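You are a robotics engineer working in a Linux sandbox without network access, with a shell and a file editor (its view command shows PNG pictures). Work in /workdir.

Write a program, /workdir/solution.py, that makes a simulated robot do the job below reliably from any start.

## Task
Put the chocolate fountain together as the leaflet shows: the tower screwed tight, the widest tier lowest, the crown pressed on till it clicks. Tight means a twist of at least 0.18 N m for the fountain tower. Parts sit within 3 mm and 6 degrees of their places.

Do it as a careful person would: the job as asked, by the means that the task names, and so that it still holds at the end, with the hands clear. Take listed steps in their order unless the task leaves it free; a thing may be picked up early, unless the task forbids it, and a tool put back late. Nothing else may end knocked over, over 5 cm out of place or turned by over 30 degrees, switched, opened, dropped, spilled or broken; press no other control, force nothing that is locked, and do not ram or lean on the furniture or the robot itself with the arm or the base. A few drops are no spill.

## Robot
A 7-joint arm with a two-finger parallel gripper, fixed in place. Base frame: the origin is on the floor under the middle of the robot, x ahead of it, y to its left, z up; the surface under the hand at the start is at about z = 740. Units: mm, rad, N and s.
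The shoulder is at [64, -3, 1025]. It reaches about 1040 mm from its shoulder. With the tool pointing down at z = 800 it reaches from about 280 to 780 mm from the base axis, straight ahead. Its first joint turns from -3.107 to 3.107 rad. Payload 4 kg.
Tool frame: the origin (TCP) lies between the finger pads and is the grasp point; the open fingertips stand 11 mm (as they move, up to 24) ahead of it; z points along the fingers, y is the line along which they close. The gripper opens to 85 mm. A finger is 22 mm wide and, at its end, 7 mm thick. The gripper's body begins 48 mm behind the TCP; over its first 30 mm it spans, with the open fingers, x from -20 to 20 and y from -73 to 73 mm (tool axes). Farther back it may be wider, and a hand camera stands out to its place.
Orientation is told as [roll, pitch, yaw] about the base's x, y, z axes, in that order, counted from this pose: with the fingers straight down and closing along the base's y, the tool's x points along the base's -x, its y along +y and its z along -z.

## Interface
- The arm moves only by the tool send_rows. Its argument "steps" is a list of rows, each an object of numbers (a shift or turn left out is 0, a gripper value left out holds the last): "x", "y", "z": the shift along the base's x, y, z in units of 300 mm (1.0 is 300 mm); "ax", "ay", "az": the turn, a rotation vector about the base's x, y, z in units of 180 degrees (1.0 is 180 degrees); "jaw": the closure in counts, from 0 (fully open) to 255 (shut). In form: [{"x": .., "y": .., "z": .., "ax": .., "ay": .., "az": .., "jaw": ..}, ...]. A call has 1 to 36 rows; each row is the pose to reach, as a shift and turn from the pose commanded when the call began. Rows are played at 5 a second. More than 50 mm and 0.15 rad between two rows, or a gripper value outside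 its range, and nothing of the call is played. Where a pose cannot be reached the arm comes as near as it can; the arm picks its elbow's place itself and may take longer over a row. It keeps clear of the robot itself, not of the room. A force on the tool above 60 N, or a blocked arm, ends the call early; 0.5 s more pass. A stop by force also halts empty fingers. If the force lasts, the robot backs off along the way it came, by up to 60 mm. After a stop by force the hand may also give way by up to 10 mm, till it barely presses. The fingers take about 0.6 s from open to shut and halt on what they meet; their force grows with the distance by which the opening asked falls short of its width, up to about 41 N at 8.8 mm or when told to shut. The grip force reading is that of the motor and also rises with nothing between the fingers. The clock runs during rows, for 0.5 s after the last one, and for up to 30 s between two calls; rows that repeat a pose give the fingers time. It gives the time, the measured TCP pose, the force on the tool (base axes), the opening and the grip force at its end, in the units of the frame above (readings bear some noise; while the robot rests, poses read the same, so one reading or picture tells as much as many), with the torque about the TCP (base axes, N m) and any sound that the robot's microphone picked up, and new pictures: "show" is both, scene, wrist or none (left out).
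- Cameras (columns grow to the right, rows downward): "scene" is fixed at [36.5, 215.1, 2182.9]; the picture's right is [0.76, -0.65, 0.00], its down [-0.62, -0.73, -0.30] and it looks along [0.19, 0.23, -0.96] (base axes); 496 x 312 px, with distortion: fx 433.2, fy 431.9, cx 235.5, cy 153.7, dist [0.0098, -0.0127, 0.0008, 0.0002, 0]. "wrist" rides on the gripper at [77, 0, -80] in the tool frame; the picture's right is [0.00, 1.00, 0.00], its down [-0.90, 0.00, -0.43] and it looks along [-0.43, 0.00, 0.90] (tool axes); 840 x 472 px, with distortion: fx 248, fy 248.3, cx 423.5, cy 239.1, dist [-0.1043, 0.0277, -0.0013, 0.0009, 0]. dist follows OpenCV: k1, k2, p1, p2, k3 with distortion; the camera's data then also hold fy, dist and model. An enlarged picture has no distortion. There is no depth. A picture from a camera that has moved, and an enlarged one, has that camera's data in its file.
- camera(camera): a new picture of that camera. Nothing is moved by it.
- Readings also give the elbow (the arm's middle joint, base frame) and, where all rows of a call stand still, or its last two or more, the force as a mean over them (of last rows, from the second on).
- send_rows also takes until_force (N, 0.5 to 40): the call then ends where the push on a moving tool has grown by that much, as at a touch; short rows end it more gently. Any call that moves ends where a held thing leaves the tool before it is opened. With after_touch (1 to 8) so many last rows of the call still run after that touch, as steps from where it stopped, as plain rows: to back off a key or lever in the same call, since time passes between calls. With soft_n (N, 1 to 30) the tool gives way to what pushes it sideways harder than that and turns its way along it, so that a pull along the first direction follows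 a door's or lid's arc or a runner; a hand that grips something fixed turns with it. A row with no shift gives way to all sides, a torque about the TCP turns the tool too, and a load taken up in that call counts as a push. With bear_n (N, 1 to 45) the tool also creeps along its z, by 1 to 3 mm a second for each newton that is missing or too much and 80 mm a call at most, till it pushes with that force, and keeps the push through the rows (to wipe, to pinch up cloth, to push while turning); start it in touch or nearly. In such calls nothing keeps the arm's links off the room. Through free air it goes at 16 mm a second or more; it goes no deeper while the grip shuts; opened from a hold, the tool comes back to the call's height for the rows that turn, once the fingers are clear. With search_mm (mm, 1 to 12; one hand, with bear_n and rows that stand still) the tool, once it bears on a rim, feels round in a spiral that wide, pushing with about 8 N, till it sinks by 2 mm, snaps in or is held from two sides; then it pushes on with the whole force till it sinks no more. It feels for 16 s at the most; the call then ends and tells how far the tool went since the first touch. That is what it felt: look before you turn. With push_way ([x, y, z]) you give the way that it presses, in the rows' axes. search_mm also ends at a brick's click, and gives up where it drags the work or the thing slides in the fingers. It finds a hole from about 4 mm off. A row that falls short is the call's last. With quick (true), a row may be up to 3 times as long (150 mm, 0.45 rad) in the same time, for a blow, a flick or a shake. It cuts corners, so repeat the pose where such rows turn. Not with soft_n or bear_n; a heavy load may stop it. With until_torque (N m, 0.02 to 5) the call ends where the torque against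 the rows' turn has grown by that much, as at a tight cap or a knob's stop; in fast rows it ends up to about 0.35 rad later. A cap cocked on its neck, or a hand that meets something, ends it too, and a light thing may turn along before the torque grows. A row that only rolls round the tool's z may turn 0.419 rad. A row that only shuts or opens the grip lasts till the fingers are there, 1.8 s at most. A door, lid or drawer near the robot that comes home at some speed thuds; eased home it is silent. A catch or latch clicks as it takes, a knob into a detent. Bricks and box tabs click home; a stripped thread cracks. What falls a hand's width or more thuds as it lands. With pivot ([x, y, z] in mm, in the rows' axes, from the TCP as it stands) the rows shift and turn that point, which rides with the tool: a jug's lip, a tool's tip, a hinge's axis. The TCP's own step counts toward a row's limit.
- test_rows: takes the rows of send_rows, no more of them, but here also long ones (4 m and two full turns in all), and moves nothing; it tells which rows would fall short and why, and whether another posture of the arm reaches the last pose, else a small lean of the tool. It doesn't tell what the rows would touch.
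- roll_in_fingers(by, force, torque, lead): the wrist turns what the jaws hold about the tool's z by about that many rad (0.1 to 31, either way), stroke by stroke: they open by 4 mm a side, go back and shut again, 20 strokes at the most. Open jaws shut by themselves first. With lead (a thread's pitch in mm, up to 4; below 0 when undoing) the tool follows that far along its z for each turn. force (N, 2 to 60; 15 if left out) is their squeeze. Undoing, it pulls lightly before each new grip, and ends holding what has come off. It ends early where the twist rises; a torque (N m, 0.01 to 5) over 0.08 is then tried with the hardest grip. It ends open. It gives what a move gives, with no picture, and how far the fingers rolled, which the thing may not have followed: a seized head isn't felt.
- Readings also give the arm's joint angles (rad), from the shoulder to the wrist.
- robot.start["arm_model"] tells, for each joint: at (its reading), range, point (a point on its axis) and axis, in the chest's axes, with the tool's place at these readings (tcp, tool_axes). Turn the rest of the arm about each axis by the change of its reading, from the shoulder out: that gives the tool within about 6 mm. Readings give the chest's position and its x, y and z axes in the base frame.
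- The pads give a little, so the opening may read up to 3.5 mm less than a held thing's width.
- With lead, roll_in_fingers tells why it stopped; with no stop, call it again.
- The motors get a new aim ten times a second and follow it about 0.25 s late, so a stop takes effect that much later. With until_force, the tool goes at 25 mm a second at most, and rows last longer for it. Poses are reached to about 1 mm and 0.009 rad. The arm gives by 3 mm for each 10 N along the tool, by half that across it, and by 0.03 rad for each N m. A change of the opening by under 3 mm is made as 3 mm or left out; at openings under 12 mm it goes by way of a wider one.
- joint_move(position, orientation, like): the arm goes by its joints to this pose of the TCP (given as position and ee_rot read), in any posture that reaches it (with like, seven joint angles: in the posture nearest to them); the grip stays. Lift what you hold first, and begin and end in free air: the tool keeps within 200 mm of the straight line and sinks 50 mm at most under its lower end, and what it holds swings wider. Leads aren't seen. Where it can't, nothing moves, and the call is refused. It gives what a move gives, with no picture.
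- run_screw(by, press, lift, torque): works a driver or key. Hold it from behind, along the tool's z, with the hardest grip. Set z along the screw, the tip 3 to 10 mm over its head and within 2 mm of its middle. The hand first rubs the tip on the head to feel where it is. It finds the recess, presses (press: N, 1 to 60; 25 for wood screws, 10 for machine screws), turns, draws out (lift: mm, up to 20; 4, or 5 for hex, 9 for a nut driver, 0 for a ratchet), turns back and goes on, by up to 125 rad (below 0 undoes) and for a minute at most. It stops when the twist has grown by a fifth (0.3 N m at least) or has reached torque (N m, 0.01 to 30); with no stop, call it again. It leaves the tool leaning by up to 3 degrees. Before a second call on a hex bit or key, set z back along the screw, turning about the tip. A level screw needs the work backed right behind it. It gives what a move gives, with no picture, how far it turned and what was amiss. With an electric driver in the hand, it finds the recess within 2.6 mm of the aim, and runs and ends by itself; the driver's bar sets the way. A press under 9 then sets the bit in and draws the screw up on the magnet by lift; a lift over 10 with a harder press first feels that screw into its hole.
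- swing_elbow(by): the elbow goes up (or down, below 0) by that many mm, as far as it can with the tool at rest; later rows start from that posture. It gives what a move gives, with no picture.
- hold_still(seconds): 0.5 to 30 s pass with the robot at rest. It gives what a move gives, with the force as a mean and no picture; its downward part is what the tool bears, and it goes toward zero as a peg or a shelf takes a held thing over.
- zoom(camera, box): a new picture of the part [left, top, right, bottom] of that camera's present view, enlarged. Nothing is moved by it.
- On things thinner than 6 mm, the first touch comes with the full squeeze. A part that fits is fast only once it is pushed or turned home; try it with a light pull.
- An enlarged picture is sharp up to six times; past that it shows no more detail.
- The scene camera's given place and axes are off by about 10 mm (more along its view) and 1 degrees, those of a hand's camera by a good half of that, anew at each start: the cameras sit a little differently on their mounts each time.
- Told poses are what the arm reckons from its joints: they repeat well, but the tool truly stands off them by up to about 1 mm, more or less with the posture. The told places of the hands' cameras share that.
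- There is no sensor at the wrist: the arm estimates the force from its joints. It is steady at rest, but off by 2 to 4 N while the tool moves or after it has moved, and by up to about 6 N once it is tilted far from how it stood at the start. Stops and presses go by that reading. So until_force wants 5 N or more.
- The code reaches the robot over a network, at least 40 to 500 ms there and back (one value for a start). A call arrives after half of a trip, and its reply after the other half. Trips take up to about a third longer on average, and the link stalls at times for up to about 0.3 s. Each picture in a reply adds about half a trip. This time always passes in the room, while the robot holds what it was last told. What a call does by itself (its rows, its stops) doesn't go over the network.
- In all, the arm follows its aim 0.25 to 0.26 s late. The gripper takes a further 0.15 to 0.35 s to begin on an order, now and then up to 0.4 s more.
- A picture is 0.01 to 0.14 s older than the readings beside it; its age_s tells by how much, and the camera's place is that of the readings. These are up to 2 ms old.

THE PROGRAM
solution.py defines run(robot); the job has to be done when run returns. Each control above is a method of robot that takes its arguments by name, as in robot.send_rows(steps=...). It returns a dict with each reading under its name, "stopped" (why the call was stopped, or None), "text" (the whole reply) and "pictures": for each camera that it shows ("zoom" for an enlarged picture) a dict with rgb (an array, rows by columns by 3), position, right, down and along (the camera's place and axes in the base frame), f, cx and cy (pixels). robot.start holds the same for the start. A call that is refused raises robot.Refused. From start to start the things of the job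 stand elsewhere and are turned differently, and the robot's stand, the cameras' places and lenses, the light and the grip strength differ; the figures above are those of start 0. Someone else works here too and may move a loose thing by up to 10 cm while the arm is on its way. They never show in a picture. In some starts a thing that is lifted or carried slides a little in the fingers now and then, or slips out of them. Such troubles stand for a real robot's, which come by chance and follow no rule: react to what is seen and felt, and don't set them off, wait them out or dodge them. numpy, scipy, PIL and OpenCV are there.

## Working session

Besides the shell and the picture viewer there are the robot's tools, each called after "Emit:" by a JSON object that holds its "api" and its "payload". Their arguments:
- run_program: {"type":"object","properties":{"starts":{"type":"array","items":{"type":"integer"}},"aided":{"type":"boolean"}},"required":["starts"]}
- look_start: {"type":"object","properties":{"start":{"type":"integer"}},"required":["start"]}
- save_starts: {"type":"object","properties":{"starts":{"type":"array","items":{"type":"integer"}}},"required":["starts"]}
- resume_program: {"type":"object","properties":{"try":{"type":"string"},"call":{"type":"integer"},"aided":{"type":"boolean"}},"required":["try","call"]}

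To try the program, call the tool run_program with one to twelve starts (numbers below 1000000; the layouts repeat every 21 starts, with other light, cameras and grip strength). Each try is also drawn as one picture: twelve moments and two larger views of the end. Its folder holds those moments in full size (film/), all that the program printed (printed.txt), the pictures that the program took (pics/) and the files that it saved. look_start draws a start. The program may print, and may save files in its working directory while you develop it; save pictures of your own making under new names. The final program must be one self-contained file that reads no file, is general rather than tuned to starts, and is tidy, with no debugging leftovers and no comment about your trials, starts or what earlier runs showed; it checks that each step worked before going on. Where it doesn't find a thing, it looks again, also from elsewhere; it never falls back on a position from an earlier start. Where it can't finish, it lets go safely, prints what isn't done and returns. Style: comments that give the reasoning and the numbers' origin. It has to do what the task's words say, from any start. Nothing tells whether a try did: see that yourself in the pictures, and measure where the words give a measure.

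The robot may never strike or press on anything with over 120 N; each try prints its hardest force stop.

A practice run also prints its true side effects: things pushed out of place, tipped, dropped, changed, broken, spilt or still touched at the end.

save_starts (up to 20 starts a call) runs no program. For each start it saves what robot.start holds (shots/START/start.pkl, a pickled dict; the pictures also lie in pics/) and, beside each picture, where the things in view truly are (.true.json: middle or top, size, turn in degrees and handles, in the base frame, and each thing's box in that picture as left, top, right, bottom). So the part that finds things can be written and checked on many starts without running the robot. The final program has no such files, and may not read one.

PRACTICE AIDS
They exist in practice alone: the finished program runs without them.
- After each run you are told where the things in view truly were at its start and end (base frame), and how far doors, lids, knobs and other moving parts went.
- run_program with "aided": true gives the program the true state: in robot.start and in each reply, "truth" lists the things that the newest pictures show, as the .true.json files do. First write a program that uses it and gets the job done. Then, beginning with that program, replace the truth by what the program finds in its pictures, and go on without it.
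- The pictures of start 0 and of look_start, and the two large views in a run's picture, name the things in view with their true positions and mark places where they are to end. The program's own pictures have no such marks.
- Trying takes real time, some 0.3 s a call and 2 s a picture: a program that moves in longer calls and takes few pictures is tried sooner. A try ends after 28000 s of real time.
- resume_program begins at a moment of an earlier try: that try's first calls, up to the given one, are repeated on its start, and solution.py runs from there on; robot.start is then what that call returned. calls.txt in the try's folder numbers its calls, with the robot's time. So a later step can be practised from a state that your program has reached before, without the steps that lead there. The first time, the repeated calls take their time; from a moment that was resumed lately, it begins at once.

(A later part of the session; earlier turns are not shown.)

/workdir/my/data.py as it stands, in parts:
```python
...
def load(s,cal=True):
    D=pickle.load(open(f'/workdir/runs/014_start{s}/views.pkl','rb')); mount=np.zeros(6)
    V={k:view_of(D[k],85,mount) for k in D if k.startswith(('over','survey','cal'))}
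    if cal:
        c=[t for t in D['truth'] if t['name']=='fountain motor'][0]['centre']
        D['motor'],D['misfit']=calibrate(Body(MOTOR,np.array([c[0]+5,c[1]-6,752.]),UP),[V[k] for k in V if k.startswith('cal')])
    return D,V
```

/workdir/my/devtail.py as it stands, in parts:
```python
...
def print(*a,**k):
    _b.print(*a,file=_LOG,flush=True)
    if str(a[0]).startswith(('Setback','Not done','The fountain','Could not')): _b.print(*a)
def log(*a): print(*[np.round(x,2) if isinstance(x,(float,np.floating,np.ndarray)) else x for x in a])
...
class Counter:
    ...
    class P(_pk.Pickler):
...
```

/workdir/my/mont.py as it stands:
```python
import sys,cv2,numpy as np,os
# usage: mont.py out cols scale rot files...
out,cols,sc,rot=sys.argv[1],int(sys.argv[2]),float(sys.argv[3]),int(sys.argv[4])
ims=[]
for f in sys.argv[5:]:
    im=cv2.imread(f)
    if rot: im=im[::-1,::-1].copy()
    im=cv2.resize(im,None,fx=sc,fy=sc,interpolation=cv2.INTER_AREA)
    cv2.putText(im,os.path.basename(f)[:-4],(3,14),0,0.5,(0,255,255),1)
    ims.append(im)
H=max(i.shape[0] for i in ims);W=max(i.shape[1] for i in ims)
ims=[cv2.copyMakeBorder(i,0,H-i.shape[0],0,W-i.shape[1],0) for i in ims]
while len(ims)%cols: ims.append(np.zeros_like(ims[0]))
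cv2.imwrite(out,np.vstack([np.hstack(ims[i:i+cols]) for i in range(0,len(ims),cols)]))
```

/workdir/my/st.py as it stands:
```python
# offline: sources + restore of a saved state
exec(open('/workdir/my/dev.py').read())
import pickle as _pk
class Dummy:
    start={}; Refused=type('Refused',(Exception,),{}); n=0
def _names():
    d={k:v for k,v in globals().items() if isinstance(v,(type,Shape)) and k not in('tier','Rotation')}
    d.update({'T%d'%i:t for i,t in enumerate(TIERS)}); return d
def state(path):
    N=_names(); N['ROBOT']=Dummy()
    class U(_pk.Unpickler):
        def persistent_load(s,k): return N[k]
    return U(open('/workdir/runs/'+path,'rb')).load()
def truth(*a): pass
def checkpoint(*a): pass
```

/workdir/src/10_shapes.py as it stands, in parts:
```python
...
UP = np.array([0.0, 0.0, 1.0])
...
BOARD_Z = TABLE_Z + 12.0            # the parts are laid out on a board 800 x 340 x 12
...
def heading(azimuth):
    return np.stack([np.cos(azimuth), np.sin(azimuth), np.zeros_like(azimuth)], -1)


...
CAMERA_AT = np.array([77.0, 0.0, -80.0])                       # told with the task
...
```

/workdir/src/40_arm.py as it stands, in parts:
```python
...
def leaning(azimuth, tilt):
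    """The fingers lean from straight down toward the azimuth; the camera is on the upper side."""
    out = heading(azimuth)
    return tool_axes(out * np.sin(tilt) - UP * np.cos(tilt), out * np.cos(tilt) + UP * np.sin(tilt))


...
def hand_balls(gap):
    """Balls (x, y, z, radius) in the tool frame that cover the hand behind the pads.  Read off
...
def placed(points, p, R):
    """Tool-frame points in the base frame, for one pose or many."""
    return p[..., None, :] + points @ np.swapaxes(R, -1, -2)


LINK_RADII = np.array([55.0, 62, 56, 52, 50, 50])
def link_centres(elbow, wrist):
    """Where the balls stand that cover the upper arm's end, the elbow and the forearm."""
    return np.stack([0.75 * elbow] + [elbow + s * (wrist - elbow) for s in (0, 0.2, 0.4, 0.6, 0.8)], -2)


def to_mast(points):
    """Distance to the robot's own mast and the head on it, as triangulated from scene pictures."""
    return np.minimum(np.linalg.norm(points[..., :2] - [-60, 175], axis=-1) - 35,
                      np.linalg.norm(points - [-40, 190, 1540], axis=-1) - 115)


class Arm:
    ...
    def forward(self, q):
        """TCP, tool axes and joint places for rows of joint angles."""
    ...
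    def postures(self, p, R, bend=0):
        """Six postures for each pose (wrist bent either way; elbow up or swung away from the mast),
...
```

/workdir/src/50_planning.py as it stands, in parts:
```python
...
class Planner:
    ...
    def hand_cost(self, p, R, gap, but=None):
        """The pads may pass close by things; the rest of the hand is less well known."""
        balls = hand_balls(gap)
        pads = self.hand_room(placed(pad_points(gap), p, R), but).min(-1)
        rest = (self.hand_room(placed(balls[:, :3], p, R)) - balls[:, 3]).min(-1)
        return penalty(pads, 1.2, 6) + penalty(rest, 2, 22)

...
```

```bash
cd /workdir && cat > my/t17.py <<'EOF'
exec(open('/workdir/my/st.py').read())
job=state('028_start11/state_250.pkl'); pl,arm=job.planner,job.arm
q0=np.array([1.24,0.32,-0.53,1.53,-2.04,-1.78,1.15]); q1=np.array([0.94,0.42,-0.42,1.66,-1.25,-1.64,0.88])
p,R,J=arm.forward(np.linspace(q0,q1,6)); print(p); print(R[:,:,2]); print('elbow',J[:,3]); print('wrist',J[:,5])
b=hand_balls(60); P=placed(b[:,:3],p,R); print('mast',(to_mast(P)-b[:,3]).min(1),'column',(np.linalg.norm(P[...,:2]-arm.shoulder[:2],axis=-1)-b[:,3]).min(1))
L=arm.shoulder+link_centres(J[:,3]-arm.shoulder,J[:,5]-arm.shoulder); print((to_mast(L)-LINK_RADII).round(0))
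print(arm.limits)
job=state('028_start14/state_002.pkl'); pl,arm=job.planner,job.arm
print(arm.p,arm.q,arm.shoulder)
st=pickle.load(open(glob.glob('shots/14/start.pkl')[0],'rb')) if glob.glob('shots/14/start.pkl') else None
import json
scene=json.load(open('runs/028_start14/pics/000_scene.json')); print(scene)
aim = np.array(scene['position']) + np.array(scene['along']) * (BOARD_Z - scene['position'][2]) / scene['along'][2]
out = np.arctan2(*(aim - arm.shoulder)[1::-1]); print(aim,out)
for aside in (0,.15,-.15):
    R = leaning(out + aside, 0.3); p=(arm.shoulder + 420 * heading(out + aside) + 260 * UP - R @ CAMERA_AT)[None]
    q,c,l=arm.postures(p,R[None]); print(q[:,0],c[:,0],(to_mast(l)-LINK_RADII).min(-1)[:,0],pl.hand_cost(p,R[None],85))
EOF
python3 my/t17.py
```

```text
[[ 297.22  368.31 1193.85]
 [ 349.98  369.21 1216.61]
 [ 397.26  367.87 1241.53]
 [ 438.73  365.65 1267.24]
 [ 474.43  363.73 1292.32]
 [ 504.71  363.02 1315.35]]
[[ 0.84 -0.16 -0.51]
 [ 0.91 -0.17 -0.39]
 [ 0.95 -0.19 -0.25]
 [ 0.98 -0.19 -0.11]
 [ 0.98 -0.18  0.02]
 [ 0.98 -0.16  0.15]]
elbow [[ 107.83  120.33 1424.95]
 [ 117.98  124.75 1422.24]
 [ 128.8   128.31 1419.36]
 [ 140.21  130.94 1416.33]
 [ 152.15  132.59 1413.13]
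 [ 164.52  133.19 1409.77]]
wrist [[  36.49  417.92 1353.07]
 [  69.71  423.24 1336.28]
 [ 103.27  425.25 1319.42]
 [ 136.83  423.95 1302.55]
 [ 170.04  419.39 1285.7 ]
 [ 202.6   411.62 1268.91]]
mast [123.32 147.32 171.64 196.1  220.51 244.73] column [349.8  357.52 361.6  364.99 367.69 369.69]
[[ 87.  23.  15.  26.  54.  93.]
 [ 93.  31.  30.  46.  76. 116.]
 [ 99.  39.  45.  66.  99. 140.]
 [106.  49.  61.  86. 122. 164.]
 [114.  60.  77. 106. 144. 188.]
 [122.  72.  94. 126. 167. 212.]]
[[-3.05  3.05]
 [-2.2   2.2 ]
 [-3.05  3.05]
 [ 0.03  2.53]
 [-3.05  3.05]
 [-2.04  2.04]
 [-3.05  3.05]]
[ 193.   356.3 1109.7] [ 1.03  0.17 -0.21  1.47  0.04  1.5   1.89] [  59.9   -0.1 1025. ]
{'position': [-113.2, 329.4, 1836.1], 'right': [0.3291, -0.9443, 0.0], 'down': [-0.8964, -0.3124, -0.3145], 'along': [0.297, 0.1035, -0.9493], 'f': 366.9, 'cx': 235.5, 'cy': 153.7, 'fy': 365.7, 'dist': [0.0098, -0.0127, 0.0008, 0.0002, 0], 'model': 'radial', 'age_s': 0.052}
[225.97 447.6  752.  ] 1.2155798149149082
[[ 1.22 -0.08  0.    1.53  0.    1.39  0.  ]
 [ 1.22 -0.08  0.    1.53 -3.14 -1.39 -3.14]
 [ 0.58 -0.1  -0.55  1.53 -0.07  1.39  0.08]
 [ 0.58 -0.1  -0.55  1.53  3.07 -1.39 -3.06]
 [-0.36 -0.32 -1.1   1.53 -0.41  1.48  0.43]
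 [-0.36 -0.32 -1.1   1.53  2.73 -1.48 -2.71]] [inf inf inf inf inf inf] [ 10.97  10.97   2.48   2.48 -40.09 -40.09] [0.]
[[ 1.37 -0.08  0.    1.53  0.    1.39 -0.  ]
 [ 1.37 -0.08  0.    1.53 -3.14 -1.39  3.14]
 [ 0.73 -0.1  -0.55  1.53 -0.07  1.39  0.08]
 [ 0.73 -0.1  -0.55  1.53  3.07 -1.39 -3.06]
 [-0.21 -0.32 -1.1   1.53 -0.41  1.48  0.43]
 [-0.21 -0.32 -1.1   1.53  2.73 -1.48 -2.71]] [inf inf inf inf inf inf] [ -9.68  -9.68 -17.91 -17.91 -48.39 -48.39] [1.39]
[[ 1.07 -0.08  0.    1.53 -0.    1.39  0.  ]
 [ 1.07 -0.08  0.    1.53  3.14 -1.39 -3.14]
 [ 0.43 -0.1  -0.55  1.53 -0.07  1.39  0.08]
 [ 0.43 -0.1  -0.55  1.53  3.07 -1.39 -3.06]
 [-0.51 -0.32 -1.1   1.53 -0.41  1.48  0.43]
 [-0.51 -0.32 -1.1   1.53  2.73 -1.48 -2.71]] [0.46  inf 1.37  inf  inf  inf] [ 31.49  31.49  18.72  18.72 -30.31 -30.31] [0.]
```

```bash
cd /workdir && head -20 runs/028_start2/log.txt | cut -c1-150; grep "found tower" runs/025_start2/log.txt; grep -A6 "checkpoint.*tower" runs/025_start2/log.txt | head -20;  python3 my/mont.py my/m.png 2 0.9 1 runs/028_start2/dbg/001_survey{0,1,2,3}.jpg
```

```text
== checkpoint 0 bowl t=0 real 0
table 0.12 [376.83 552.17 752.  ] -45.58 [452. 270.] motor [(array([289.87, 483.75, 752.  ]), array([0., 0., 1.]))]
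calibrated 2.11 [-1.7  -0.65 -6.17] [0.17 0.04 0.09] [290.02 475.97 752.  ]
stack 0.78 0.84 [ 0.03  0.29 -0.23]
  found bowl foot [164.4 754.3 749.4] tilt 1.0 az 172 0.79
  found sealing ring foot [312.  682.3 760.8] tilt 0.3 az 147 0.84
  found crown foot [411.5 277.3 753.4] tilt 0.7 az -176 0.71
  found widest tier foot [133.6 561.5 751.9] tilt 0.2 az 146 0.81
  found wide tier foot [579.4 224.6 751.6] tilt 0.6 az -101 0.81
  found narrow tier foot [-48.4 677.1 749. ] tilt 11.1 az 165 0.78
  found narrowest tier foot [703.1 294.8 747.9] tilt 13.5 az -45 0.9
  found tower foot [455.9 593.2 775.7] tilt 92.1 az -176 0.81
  found spacer sleeve foot [685.4 392.8 744.5] tilt 21.8 az 49 0.65
  found spacer sleeve foot [440.  539.4 751.6] tilt 2.5 az -121 0.63
  found spacer sleeve foot [461.  146.8 753.1] tilt 7.2 az -138 0.63
missing ['auger']
    [dbg 001 survey]
stack 0.77 0.86 [-0.09  0.08 -0.13]
  found auger foot [568.5 417.4 752.3] tilt 0.1 az -145 0.77
missing []grep: runs/025_start2/log.txt: No such file or directory
grep: runs/025_start2/log.txt: No such file or directory
```

View /workdir/my/m.png

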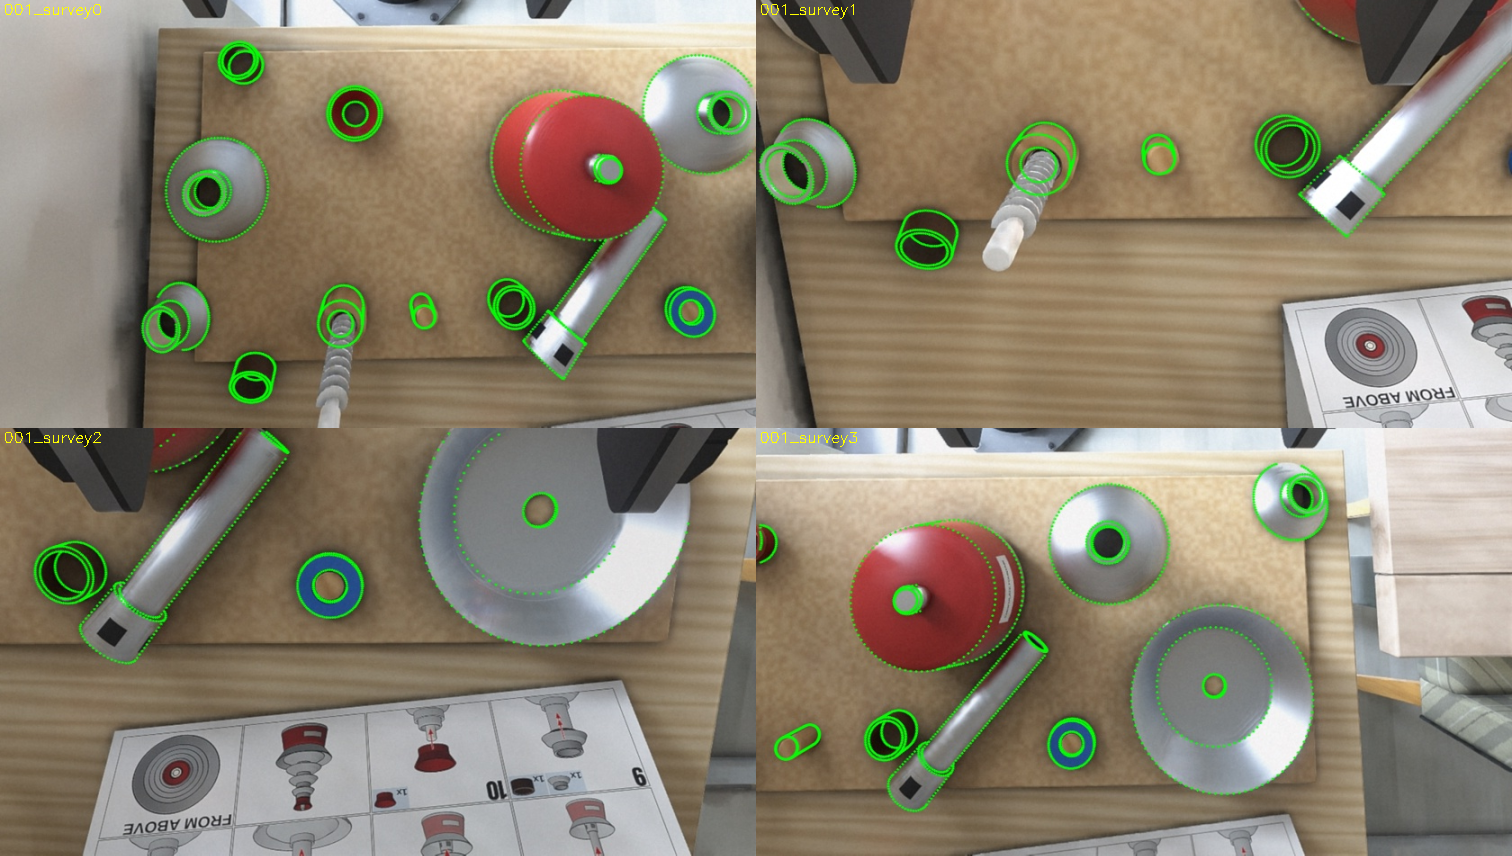

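```bash
cd /workdir && grep -v "TRUTH" runs/028_start7/log.txt | grep -B8 "motor is no longer" | cut -c1-170; echo; grep -v "TRUTH.*motor" runs/028_start17/log.txt | grep -B42 -A42 "sleeve does not go" | grep -v "TRUTH \(fountain\|seal\|spiral\|wide\|narrow\)" | cut -c1-170;  grep -B6 "no longer" runs/028_start17/log.txt | cut -c1-170
```

```text
  strays 40 36
  route 2 [0.25 1.01 0.04 1.46 1.59 0.7  1.73]
  held [-0.22 -0.25 -0.44] [ 0.02 -0.28  0.09] y 0.02 -0.0 0.72 0.82
    [dbg 021 held]
  vantage 20.16 -0.13 0.0 54
  vantage -20.06 -0.6 0.0 54
  guide [-2.36 -1.55  0.2 ] 0.08 0.08
    [dbg 022 guide]
Setback: the motor is no longer where it was.
--
    [dbg 023 held]
  route 1 [0.66 0.22 1.03 0.56 1.88 0.37 3.79]
  held [-0.5  -0.42 -0.8 ] [ 0.03 -0.48  0.12] y 0.05 -0.0 0.7 0.8
    [dbg 024 held]
  vantage 19.4 0.16 0.0 54
  vantage -19.95 -0.37 0.0 54
  guide [-2.3  -0.97  0.2 ] 0.05 0.05
    [dbg 025 guide]
Setback: the motor is no longer where it was.

  TRUTH spacer sleeve [255.0, 490.0, 956.0] [945.0, 967.0] tilt 0 yaw -178.0
  TRUTH spacer sleeve [254.0, 496.0, 1084.0] [1054.0, 1113.0] tilt 92 yaw 13.0
  wider 0.51 0.51
  held [ 0.03  0.04 -0.08] [ 0.06 -0.11  0.2 ] y 1.1 0.06 0.51 0.8
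    [dbg 104 held]
  TRUTH spacer sleeve [256.0, 490.0, 916.0] [905.0, 927.0] tilt 0 yaw -19.0
  TRUTH spacer sleeve [255.0, 490.0, 956.0] [945.0, 967.0] tilt 0 yaw -178.0
  TRUTH spacer sleeve [253.0, 495.0, 1083.0] [1054.0, 1113.0] tilt 92 yaw 14.0
  touch stopped in row 4: the force on the tool  [-1.01  0.76 32.  ] [1.0, 0.3, 5.3] [-0.22, -0.13, 0.05]
  touch stopped in row 4: the force on the tool  [-0.41 -0.44 31.7 ] [1.7, 1.0, 4.9] [-0.48, -0.15, 0.12]
  down stopped in row 4: the force on [-0.41 -0.44 93.2 ]
  search None [-0.61  1.36 93.2 ]
  touch stopped in row 4: the force on the tool  [ 0.   0.3 38.1] [1.9, -0.3, 5.8] [0.0, -0.25, 0.34]
  touch stopped in row 4: the force on the tool  [-0.1  0.3 38.2] [1.9, -0.1, 5.1] [-0.28, -0.19, 0.25]
  down stopped in row 4: the force on [-0.1  0.3 93.4]
  wider 0.53 0.54
  held [ 0.53  0.14 -0.9 ] [-0.25  0.21 -0.92] y 1.05 0.05 0.53 0.74
    [dbg 105 held]
  part off [-0.53  1.31 93.76] tilt 0.88
  TRUTH spacer sleeve [256.0, 490.0, 916.0] [905.0, 927.0] tilt 0 yaw -19.0
  TRUTH spacer sleeve [255.0, 490.0, 956.0] [945.0, 967.0] tilt 0 yaw -178.0
  TRUTH spacer sleeve [253.0, 497.0, 1083.0] [1054.0, 1113.0] tilt 89 yaw 18.0
  wider 0.5 0.53
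  held [-0.56 -0.01  1.1 ] [-0.03  0.97  0.06] y 1.05 0.05 0.5 0.75
    [dbg 106 held]
  TRUTH spacer sleeve [256.0, 490.0, 916.0] [905.0, 927.0] tilt 0 yaw -19.0
  TRUTH spacer sleeve [255.0, 490.0, 956.0] [945.0, 967.0] tilt 0 yaw -178.0
  TRUTH spacer sleeve [253.0, 496.0, 1083.0] [1053.0, 1113.0] tilt 88 yaw 20.0
  touch stopped in row 4: the force on the tool  [-0.93  0.62 31.77] [0.7, 1.4, 3.5] [0.08, 0.04, 0.07]
  touch stopped in row 4: the force on the tool  [-0.23  0.12 31.77] [0.9, 1.4, 4.6] [-0.28, -0.15, 0.36]
  down stopped in row 4: the force on [-0.23  0.12 93.27]
  search None [-1.43  1.32 92.77]
  touch stopped in row 5: the force on the tool  [-0.1  0.5 37.9] [1.3, 0.8, 4.7] [-0.01, -0.21, 0.12]
  touch stopped in row 4: the force on the tool  [-0.5  0.3 38.1] [1.5, 0.7, 4.5] [-0.12, -0.26, 0.03]
  down stopped in row 4: the force on [-0.5   0.3  92.87]
  wider 0.54 0.54
  held [ 0.43 -0.1  -0.22] [-0.1  -0.23 -0.38] y 0.88 0.04 0.54 0.76
    [dbg 107 held]
  part off [-1.81  1.24 92.73] tilt 0.48
  TRUTH spacer sleeve [256.0, 490.0, 916.0] [905.0, 927.0] tilt 0 yaw -19.0
  TRUTH spacer sleeve [255.0, 490.0, 956.0] [945.0, 967.0] tilt 0 yaw -177.0
  TRUTH spacer sleeve [252.0, 497.0, 1083.0] [1053.0, 1113.0] tilt 88 yaw 20.0
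Setback: the spacer sleeve does not go down to its seat.
  TRUTH spacer sleeve [256.0, 490.0, 916.0] [905.0, 927.0] tilt 0 yaw -19.0
  TRUTH spacer sleeve [255.0, 490.0, 956.0] [945.0, 967.0] tilt 0 yaw -177.0
  TRUTH spacer sleeve [251.0, 497.0, 1090.0] [1060.0, 1120.0] tilt 88 yaw 20.0
== checkpoint 591 spacer sleeve t=1235 real 993
  route 1 [0.4  0.38 0.11 0.34 1.59 0.16 2.53]
stack 0.44 0.75 [-0.64  0.83 -0.61]
== checkpoint 604 spacer sleeve t=1256 real 1008
  wider 0.55 0.54
  held [-0.48 -0.01  0.83] [0.13 0.56 0.57] y 0.97 0.05 0.55 0.77
    [dbg 108 held]
  route 1 [0.73 0.26 1.02 0.49 2.26 0.33 3.51]
  wider 0.55 0.55
  held [ 0.77  0.04 -1.45] [-0.27 -1.   -1.12] y 0.8 0.03 0.55 0.82
    [dbg 109 held]
  vantage 110.05 -34.84 0.0 46
  route 1 [0.04 0.32 0.08 0.65 0.12 0.14 0.33]
  vantage -20.12 0.17 0.0 46
  guide [ 0.94 -0.05  0.16] 0.92 0.92
    [dbg 110 guide]
  wider 0.53 0.59
  held [ 0.82  0.35 -1.62] [-0.14 -1.38 -0.67] y 1.02 0.02 0.53 0.74
    [dbg 111 held]
  TRUTH spacer sleeve [256.0, 490.0, 916.0] [905.0, 927.0] tilt 0 yaw -19.0
  TRUTH spacer sleeve [255.0, 490.0, 956.0] [945.0, 967.0] tilt 0 yaw -177.0
  TRUTH spacer sleeve [250.0, 495.0, 1083.0] [1053.0, 1113.0] tilt 90 yaw 52.0
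  touch stopped in row 4: the force on the tool  [-0.07 -0.14 32.95] [2.8, 0.8, 4.4] [-0.11, -0.34, 0.24]
  touch stopped in row 4: the force on the tool  [-0.27  0.66 33.05] [2.9, 1.0, 3.9] [-0.04, -0.29, 0.21]
  down stopped in row 4: the force on [-0.27  0.66 94.55]
  wider 0.53 0.55
  held [ 1.21 -0.74 -1.94] [ 0.24 -1.07  0.91] y 0.46 0.04 0.53 0.69
    [dbg 112 held]
  part off [ 0.64 -1.01 95.94] tilt 1.02
--
  TRUTH spacer sleeve [255.0, 490.0, 956.0] [945.0, 967.0] tilt 0 yaw -177.0
  TRUTH spacer sleeve [249.0, 495.0, 1083.0] [1053.0, 1113.0] tilt 90 yaw 53.0
  wider 0.55 0.58
  held [ 1.89  0.23 -3.21] [-0.1  -2.34 -0.82] y 0.54 0.02 0.55 0.66
    [dbg 113 held]
  TRUTH spacer sleeve [256.0, 490.0, 916.0] [905.0, 927.0] tilt 0 yaw -19.0
  TRUTH spacer sleeve [255.0, 490.0, 956.0] [945.0, 967.0] tilt 0 yaw -177.0
  TRUTH spacer sleeve [246.0, 497.0, 1083.0] [1053.0, 1112.0] tilt 89 yaw 54.0
  touch stopped in row 4: the force on the tool  [-1.63 -0.   35.86] [1.5, 1.1, 2.4] [0.09, -0.32, 0.13]
  touch stopped in row 4: the force on the tool  [-1.63 -0.1  35.86] [1.7, 1.2, 3.1] [-0.05, -0.36, 0.15]
  down stopped in row 4: the force on [-1.63 -0.1  97.36]
  search None [-2.03  0.4  96.86]
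  touch stopped in row 4: the force on the tool  [-0.2  0.7 38.1] [1.1, 1.0, 3.9] [-0.01, -0.19, 0.06]
  touch stopped in row 4: the force on the tool  [-0.6  0.4 38. ] [1.1, 0.9, 3.1] [-0.04, -0.11, -0.03]
  down stopped in row 4: the force on [-0.6   0.4  96.86]
  wider 0.51 0.59
  held [ 1.82  0.16 -1.3 ] [-0.06  6.42  0.43] y 0.77 0.03 0.51 0.63
    [dbg 114 held]
  part off [-1.9   0.12 98.84] tilt 6.91
  TRUTH spacer sleeve [256.0, 490.0, 916.0] [905.0, 927.0] tilt 0 yaw -19.0
  TRUTH spacer sleeve [255.0, 490.0, 956.0] [945.0, 967.0] tilt 0 yaw -177.0
  TRUTH spacer sleeve [244.0, 498.0, 1082.0] [1052.0, 1113.0] tilt 85 yaw 59.0
  wider 0.52 0.57
  held [ 0.18  0.65 -0.3 ] [-0.4  -0.18 -1.36] y 1.15 0.0 0.52 0.6
    [dbg 115 held]
  TRUTH spacer sleeve [256.0, 490.0, 916.0] [905.0, 927.0] tilt 0 yaw -19.0
  TRUTH spacer sleeve [255.0, 490.0, 956.0] [945.0, 967.0] tilt 0 yaw -177.0
  TRUTH spacer sleeve [244.0, 497.0, 1081.0] [1050.0, 1112.0] tilt 79 yaw 66.0
  touch stopped in row 5: the force on the tool  [-2.64  0.15 36.96] [0.9, 0.6, 4.2] [0.07, -0.32, 0.16]
  touch stopped in row 4: the force on the tool  [-1.64  0.75 37.26] [-0.2, 0.3, 4.7] [0.04, -0.25, -0.17]
  down stopped in row 4: the force on [-1.64  0.75 98.76]
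  search None [-1.24  0.05 98.46]
  touch stopped in row 4: the force on the tool  [ 0.2  0.  38.4] [0.5, 0.3, 5.1] [-0.05, -0.18, 0.0]
  touch stopped in row 4: the force on the tool  [ 1.1 -0.2 38.9] [1.0, 0.4, 4.2] [-0.01, -0.3, 0.03]
  down stopped in row 4: the force on [ 1.1  -0.2  99.36]
  wider 0.52 0.68
  held [-17.27  -0.99   5.36] [  0.32 -10.3    0.94] y 0.35 0.02 0.68 0.75
    [dbg 116 held]
  part off [-0.74 -1.   80.74] tilt 10.37
  TRUTH spacer sleeve [256.0, 490.0, 916.0] [905.0, 927.0] tilt 0 yaw -19.0
  TRUTH spacer sleeve [255.0, 490.0, 956.0] [945.0, 967.0] tilt 0 yaw -177.0
  TRUTH spacer sleeve [246.0, 496.0, 1081.0] [1050.0, 1113.0] tilt 69 yaw 75.0
Setback: the spacer sleeve does not go down to its seat.
  TRUTH spacer sleeve [256.0, 490.0, 916.0] [905.0, 927.0] tilt 0 yaw -19.0
  TRUTH spacer sleeve [255.0, 490.0, 956.0] [945.0, 967.0] tilt 0 yaw -177.0
  TRUTH spacer sleeve [247.0, 496.0, 1082.0] [1050.0, 1113.0] tilt 69 yaw 75.0
== checkpoint 648 spacer sleeve t=1354 real 1122
  route 1 [0.4  0.73 0.22 0.49 1.35 0.8  2.28]
stack 0.42 0.74 [-0.65 -0.27 -0.63]
  held [-0.88  0.03  1.65] [-0.04  1.56 -0.07] y 0.36 0.02 0.63 0.75
    [dbg 117 held]
  wider 0.57 0.57
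  held [-0.15 -0.07 -0.05] [ 0.03 -0.21  0.16] y 0.32 0.02 0.57 0.68
    [dbg 118 held]
  touch stopped in row 13: the force on the tool [-0.43  0.36  9.85] [0.5, -0.3, 5.0] [-0.17, 0.34, 0.08]
  touch stopped in row 6: the force on the tool  [-0.53  0.46  9.85] [1.0, -0.3, 4.9] [-0.1, 0.43, 0.22]
  down stopped in row 6: the force on [-0.53  0.46  3.85]
== checkpoint 670 spacer sleeve t=1397 real 1150
grip spacer sleeve True 2.57 tilt 60.0 [-18.64   0.    21.73] open 60
  seen spacer sleeve foot [ -9.4 676.3 752.4] tilt 4.0 az 175 moved [5.51 3.55 0.41] 0.31 0.42 1.0
    [dbg 119 take]
Setback: the spacer sleeve is no longer where it was.
  TRUTH spacer sleeve [256.0, 490.0, 916.0] [905.0, 927.0] tilt 0 yaw -19.0
  TRUTH spacer sleeve [255.0, 490.0, 956.0] [945.0, 967.0] tilt 0 yaw -177.0
  TRUTH spacer sleeve [-14.0, 672.0, 772.0] [743.0, 802.0] tilt 90 yaw -29.0
  TRUTH fountain motor [255.0, 491.0, 806.0] [752.0, 860.0] tilt 0 yaw -6.0
  TRUTH sealing ring [256.0, 491.0, 844.0] [841.0, 847.0] tilt 0 yaw -58.0
== checkpoint 99 tower t=175 real 208
grip tower True 2.76 tilt 90.0 [-100.      0.     11.91] open 52
  seen tower foot [459.  374.7 775.4] tilt 94.1 az -17 moved [-9.74 -9.89  0.09] 0.38 0.2 0.96
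    [dbg 018 take]
Setback: the tower is no longer where it was.
--
  TRUTH wide tier [256.0, 490.0, 928.0] [911.0, 945.0] tilt 0 yaw 61.0
== checkpoint 418 spacer sleeve t=895 real 714
grip spacer sleeve True 3.06 tilt 60.0 [-18.64   0.    21.73] open 60
  strays 40 32
  seen spacer sleeve foot [504.9 266.8 752.9] tilt 3.6 az 158 moved [-0.24 -0.04  0.11] 0.03 0.03 1.0
    [dbg 077 take]
Setback: the spacer sleeve is no longer where it was.
--
missing []
    [dbg 078 survey]
== checkpoint 441 spacer sleeve t=938 real 739
grip spacer sleeve True 2.89 tilt 76.0 [-14.19   0.    19.5 ] open 60
  seen spacer sleeve foot [422.7 259.2 772. ] tilt 91.9 az -177 moved [-3.51 -2.89 -1.29] 0.42 0.37 1.0
    [dbg 079 take]
Setback: the spacer sleeve is no longer where it was.
--
  touch stopped in row 6: the force on the tool  [-0.53  0.46  9.85] [1.0, -0.3, 4.9] [-0.1, 0.43, 0.22]
  down stopped in row 6: the force on [-0.53  0.46  3.85]
== checkpoint 670 spacer sleeve t=1397 real 1150
grip spacer sleeve True 2.57 tilt 60.0 [-18.64   0.    21.73] open 60
  seen spacer sleeve foot [ -9.4 676.3 752.4] tilt 4.0 az 175 moved [5.51 3.55 0.41] 0.31 0.42 1.0
    [dbg 119 take]
Setback: the spacer sleeve is no longer where it was.
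```

```bash
cd /workdir && sed -n '/checkpoint 418/,/dbg 104/p' runs/028_start17/log.txt | grep -v "TRUTH \(fountain\|seal\|spiral\|wide\|narrow\)" | grep "checkpoint\|grip\|found\|seen\|Setb\|gap\|TRUTH.*tilt [1-9]\|dbg.*take" | cut -c1-150; python3 my/mont.py my/m.png 2 0.9 1 runs/028_start7/dbg/022_guide{0,1}.jpg runs/028_start17/dbg/{077_take0,079_take0,078_survey0,119_take0,104_held0}.jpg
```

```text
== checkpoint 418 spacer sleeve t=895 real 714
grip spacer sleeve True 3.06 tilt 60.0 [-18.64   0.    21.73] open 60
  seen spacer sleeve foot [504.9 266.8 752.9] tilt 3.6 az 158 moved [-0.24 -0.04  0.11] 0.03 0.03 1.0
    [dbg 077 take]
Setback: the spacer sleeve is no longer where it was.
  TRUTH spacer sleeve [579.0, 500.0, 757.0] [740.0, 775.0] tilt 19 yaw -135.0
== checkpoint 427 spacer sleeve t=915 real 725
  found spacer sleeve foot [426.2 262.  773.8] tilt 94.6 az -178 0.61
== checkpoint 441 spacer sleeve t=938 real 739
grip spacer sleeve True 2.89 tilt 76.0 [-14.19   0.    19.5 ] open 60
  seen spacer sleeve foot [422.7 259.2 772. ] tilt 91.9 az -177 moved [-3.51 -2.89 -1.29] 0.42 0.37 1.0
    [dbg 079 take]
Setback: the spacer sleeve is no longer where it was.
  TRUTH spacer sleeve [579.0, 500.0, 757.0] [740.0, 775.0] tilt 19 yaw -135.0
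== checkpoint 451 spacer sleeve t=964 real 751
  found spacer sleeve foot [422.5 262.7 773.3] tilt 91.8 az -168 0.45
== checkpoint 464 spacer sleeve t=985 real 765
grip spacer sleeve True 4.68 tilt 60.0 [-18.64   0.    21.73] open 60
  seen spacer sleeve foot [575.8 496.7 746.5] tilt 18.3 az 45 moved [-1.48 -1.08  2.03] 0.88 0.94 1.0
    [dbg 081 take]
  seen spacer sleeve foot [575.8 496.8 746.6] tilt 18.5 az 44 moved [0.04 0.12 0.18] 0.88 0.95 1.0
    [dbg 082 take]
  gap 42.0 36.6 [0.0, 1.1, 3.1]
  TRUTH spacer sleeve [256.0, 491.0, 1087.0] [1076.0, 1099.0] tilt 2 yaw -177.0
== checkpoint 495 narrow tier t=1039 real 805
grip narrow tier True 2.17 tilt 60.0 [-29.03   0.    27.38] open 62.4
  seen narrow tier foot [-24.7 697.3 751.9] tilt 0.3 az -53 moved [ 0.73 -0.44  0.12] 0.79 0.71 1.0
    [dbg 089 take]
  seen narrow tier foot [-24.5 697.2 751.6] tilt 0.4 az -152 moved [ 0.01 -0.07 -0.26] 0.76 0.62 1.0
    [dbg 090 take]
  gap 43.2 36.8 [0.4, 0.1, 4.7]
== checkpoint 531 spacer sleeve t=1100 real 850
grip spacer sleeve True 7.71 tilt 76.0 [-15.36   0.    14.79] open 60
  seen spacer sleeve foot [424.9 254.9 770.1] tilt 90.7 az -175 moved [ 2.17 -6.38 -2.96] 0.48 0.38 1.0
    [dbg 097 take]
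  seen spacer sleeve foot [424.  254.5 770. ] tilt 91.8 az -177 moved [-0.83 -0.1  -0.34] 0.45 0.33 1.0
    [dbg 098 take]
  gap 41.6 36.1 [-0.4, 0.5, 1.4]
  TRUTH spacer sleeve [255.0, 495.0, 1084.0] [1054.0, 1113.0] tilt 92 yaw 13.0
  TRUTH spacer sleeve [254.0, 496.0, 1084.0] [1054.0, 1113.0] tilt 92 yaw 13.0
```

View /workdir/my/m.png

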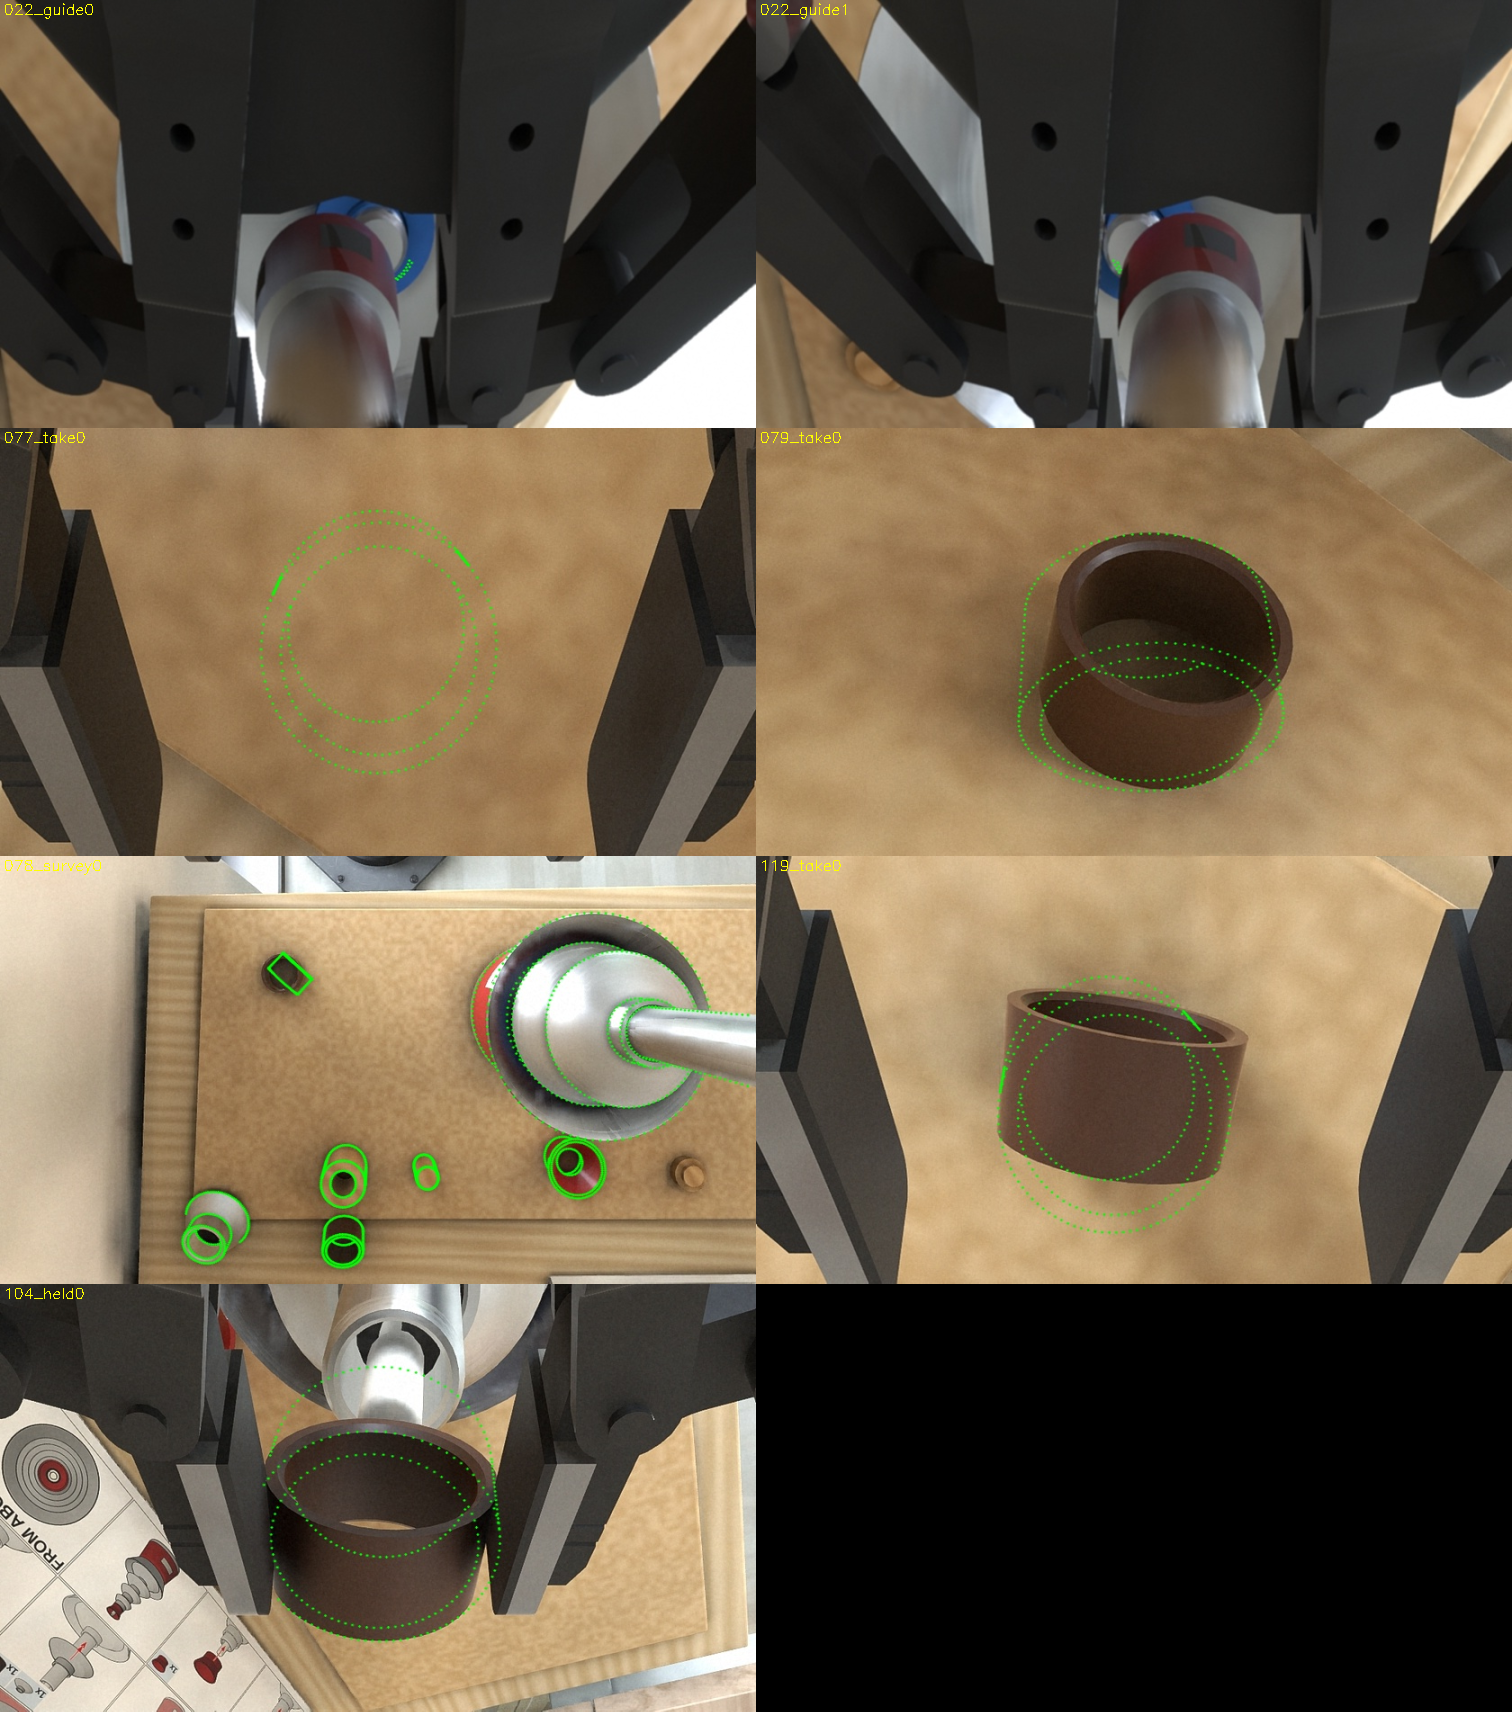

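```bash
cd /workdir && cat > my/stats.py <<'EOF'
import sys,glob,re,collections,numpy as np
S=collections.defaultdict(list)
for pat in sys.argv[1:]:
  for f in glob.glob('/workdir/runs/%s*/log.txt'%pat)+glob.glob('/workdir/runs/%s*/printed.txt'%pat):
    part=''
    for l in open(f):
        if l.startswith('== checkpoint'): part=' '.join(l.split()[3:-3])
        w=l.split()
        try:
            if l.startswith('  seen'): S['seen '+part].append((float(w[-3]),f.split('/')[3]))
            if l.startswith('  held'): S['held '+part].append((float(w[-2]),f.split('/')[3]))
            if l.startswith('  guide'): S['guide '+part].append((float(w[-2]),f.split('/')[3]))
            if l.startswith('  on stack'): S['stack '+part].append((float(w[-3]),f.split('/')[3]))
            if l.startswith('  found'): S['found '+l.split(' foot')[0][8:]].append((float(w[-1]),f.split('/')[3]))
        except ValueError: pass
for k in sorted(S):
    v=sorted(S[k]); print('%-24s n=%3d med %.2f low'%(k,len(v),v[len(v)//2][0]),' '.join('%.2f(%s)'%(a,b.replace('_start','/')[1:]) for a,b in v[:6]))
EOF
python3 my/stats.py 025 028
```

```text
found auger              n= 82 med 0.79 low 0.46(25/2) 0.46(28/2) 0.47(25/2) 0.47(25/2) 0.47(25/2) 0.48(25/4)
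found bowl               n= 26 med 0.73 low 0.68(25/7) 0.69(25/10) 0.69(25/5) 0.69(25/7) 0.69(25/9) 0.70(25/1)
found crown              n= 88 med 0.77 low 0.50(28/11) 0.51(25/1) 0.62(25/2) 0.64(25/4) 0.64(25/4) 0.64(28/7)
found narrow tier        n=103 med 0.78 low 0.53(25/2) 0.64(25/4) 0.65(25/1) 0.66(25/4) 0.67(25/1) 0.67(25/5)
found narrowest tier     n= 70 med 0.61 low 0.45(25/7) 0.45(25/7) 0.46(25/7) 0.46(25/7) 0.47(25/3) 0.47(25/3)
found sealing ring       n= 35 med 0.79 low 0.71(25/3) 0.71(25/3) 0.71(25/5) 0.71(25/5) 0.71(25/7) 0.72(25/5)
found spacer sleeve      n=272 med 0.64 low 0.38(28/8) 0.45(25/7) 0.45(28/17) 0.47(25/7) 0.48(25/7) 0.48(25/7)
found tower              n= 53 med 0.74 low 0.46(25/4) 0.47(28/2) 0.52(25/1) 0.52(25/8) 0.52(25/8) 0.53(25/2)
found wide tier          n= 89 med 0.78 low 0.64(28/12) 0.65(28/11) 0.66(28/11) 0.67(28/12) 0.70(25/3) 0.71(25/10)
found widest tier        n= 87 med 0.82 low 0.63(25/3) 0.64(25/3) 0.67(25/1) 0.67(25/1) 0.68(25/1) 0.69(25/1)
guide auger              n= 15 med 0.85 low 0.56(25/5) 0.65(28/11) 0.78(28/19) 0.81(28/18) 0.83(28/17) 0.84(28/7)
guide bowl               n= 20 med 0.74 low 0.66(25/7) 0.69(28/7) 0.70(25/5) 0.72(25/9) 0.73(25/10) 0.73(25/3)
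guide crown              n=  8 med 0.78 low 0.63(28/7) 0.65(25/5) 0.71(28/11) 0.78(28/12) 0.78(28/19) 0.88(28/18)
guide narrow tier        n=  9 med 0.83 low 0.76(25/5) 0.77(28/7) 0.78(28/11) 0.82(28/19) 0.83(25/3) 0.85(28/12)
guide narrowest tier     n=  8 med 0.81 low 0.57(28/17) 0.72(28/12) 0.78(25/9) 0.79(28/18) 0.81(25/5) 0.83(28/11)
guide sealing ring       n= 17 med 0.85 low 0.72(25/5) 0.73(25/8) 0.75(25/3) 0.79(25/7) 0.80(25/1) 0.82(28/11)
guide spacer sleeve      n= 29 med 0.92 low 0.62(25/3) 0.75(25/9) 0.79(28/18) 0.86(28/17) 0.86(28/7) 0.87(25/3)
guide tower              n= 19 med 0.80 low 0.04(28/16) 0.05(28/7) 0.08(28/7) 0.26(28/15) 0.53(28/11) 0.75(25/8)
guide wide tier          n= 10 med 0.83 low 0.76(28/11) 0.78(25/7) 0.78(28/17) 0.80(28/7) 0.82(28/12) 0.83(28/19)
guide widest tier        n= 10 med 0.83 low 0.74(25/5) 0.76(25/7) 0.81(28/11) 0.83(28/12) 0.83(28/19) 0.83(28/7)
held auger               n= 85 med 0.83 low 0.56(25/3) 0.62(28/7) 0.63(28/7) 0.64(28/7) 0.65(28/2) 0.66(25/7)
held bowl                n= 82 med 0.76 low 0.63(28/16) 0.64(28/17) 0.67(25/7) 0.67(25/8) 0.67(28/19) 0.69(25/7)
held crown               n= 32 med 0.96 low 0.92(28/18) 0.92(28/18) 0.93(25/9) 0.93(25/9) 0.93(28/17) 0.93(28/17)
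held narrow tier         n= 36 med 0.88 low 0.70(28/7) 0.75(25/9) 0.80(25/3) 0.82(28/17) 0.84(28/11) 0.84(28/7)
held narrowest tier      n= 34 med 0.91 low 0.72(28/19) 0.82(25/5) 0.82(25/5) 0.83(28/18) 0.83(28/7) 0.85(28/17)
held sealing ring        n= 91 med 0.94 low 0.75(28/8) 0.75(28/8) 0.77(28/8) 0.79(28/18) 0.79(28/7) 0.80(28/18)
held spacer sleeve       n=137 med 0.83 low 0.50(28/17) 0.51(28/17) 0.51(28/17) 0.52(28/17) 0.53(28/17) 0.53(28/17)
held tower               n=101 med 0.74 low 0.27(25/8) 0.34(25/8) 0.35(25/1) 0.36(25/8) 0.36(25/8) 0.37(25/8)
held wide tier           n= 40 med 0.85 low 0.75(28/18) 0.75(28/7) 0.76(25/3) 0.77(25/5) 0.77(25/7) 0.77(28/11)
held widest tier         n= 41 med 0.85 low 0.77(28/11) 0.78(25/7) 0.78(28/7) 0.79(25/5) 0.79(28/12) 0.79(28/19)
seen auger               n= 20 med 0.87 low 0.68(28/7) 0.69(28/7) 0.71(28/18) 0.72(28/2) 0.74(28/12) 0.74(28/18)
seen bowl                n= 20 med 0.77 low 0.70(28/7) 0.70(28/7) 0.71(28/8) 0.72(28/8) 0.74(28/11) 0.74(28/15)
seen crown               n= 12 med 0.98 low 0.92(28/17) 0.93(28/17) 0.95(28/11) 0.95(28/18) 0.95(28/18) 0.97(28/11)
seen narrow tier         n= 12 med 0.82 low 0.76(28/17) 0.79(28/17) 0.80(28/12) 0.80(28/7) 0.81(28/11) 0.82(28/11)
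seen narrowest tier      n= 15 med 0.88 low 0.06(28/7) 0.46(28/18) 0.84(28/18) 0.84(28/18) 0.85(28/18) 0.87(28/12)
seen sealing ring        n= 20 med 0.93 low 0.87(28/16) 0.89(28/8) 0.90(28/7) 0.91(28/11) 0.91(28/8) 0.92(28/12)
seen spacer sleeve       n= 47 med 0.86 low 0.03(28/17) 0.31(28/17) 0.42(28/17) 0.45(28/17) 0.48(28/17) 0.74(28/17)
seen tower               n= 37 med 0.85 low 0.38(28/17) 0.67(28/18) 0.71(28/7) 0.75(28/7) 0.80(28/18) 0.80(28/2)
seen wide tier           n= 12 med 0.85 low 0.83(28/12) 0.84(28/7) 0.85(28/11) 0.85(28/12) 0.85(28/19) 0.85(28/19)
seen widest tier         n= 12 med 0.86 low 0.81(28/7) 0.82(28/12) 0.83(28/12) 0.83(28/7) 0.84(28/11) 0.86(28/17)
stack auger              n= 19 med 0.69 low 0.17(25/3) 0.48(28/7) 0.51(28/18) 0.55(25/5) 0.55(28/17) 0.56(28/12)
stack bowl               n= 20 med 0.73 low 0.08(25/9) 0.09(25/7) 0.13(25/10) 0.16(25/3) 0.17(25/1) 0.20(25/6)
stack crown              n=  8 med 0.92 low 0.15(25/9) 0.41(25/5) 0.87(28/7) 0.88(28/12) 0.92(28/11) 0.95(28/19)
stack narrow tier        n=  9 med 0.76 low 0.14(25/5) 0.28(25/3) 0.48(25/9) 0.73(28/18) 0.76(28/12) 0.78(28/17)
stack narrowest tier     n=  9 med 0.78 low 0.07(25/9) 0.10(25/5) 0.17(28/7) 0.56(28/17) 0.78(28/18) 0.84(28/19)
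stack sealing ring       n= 24 med 0.97 low 0.20(25/4) 0.21(25/3) 0.26(25/1) 0.37(25/9) 0.40(25/2) 0.53(25/5)
stack spacer sleeve      n= 40 med 0.89 low 0.05(25/7) 0.13(25/3) 0.43(25/9) 0.59(25/3) 0.75(28/17) 0.77(28/12)
stack tower              n= 33 med 0.79 low 0.05(25/2) 0.09(25/5) 0.11(25/9) 0.13(25/7) 0.14(25/2) 0.19(25/9)
stack wide tier          n= 10 med 0.75 low 0.40(25/3) 0.44(25/9) 0.50(25/5) 0.71(25/7) 0.73(28/19) 0.75(28/17)
stack widest tier        n= 10 med 0.80 low 0.08(25/5) 0.31(25/3) 0.39(25/9) 0.58(25/7) 0.79(28/7) 0.80(28/18)
```

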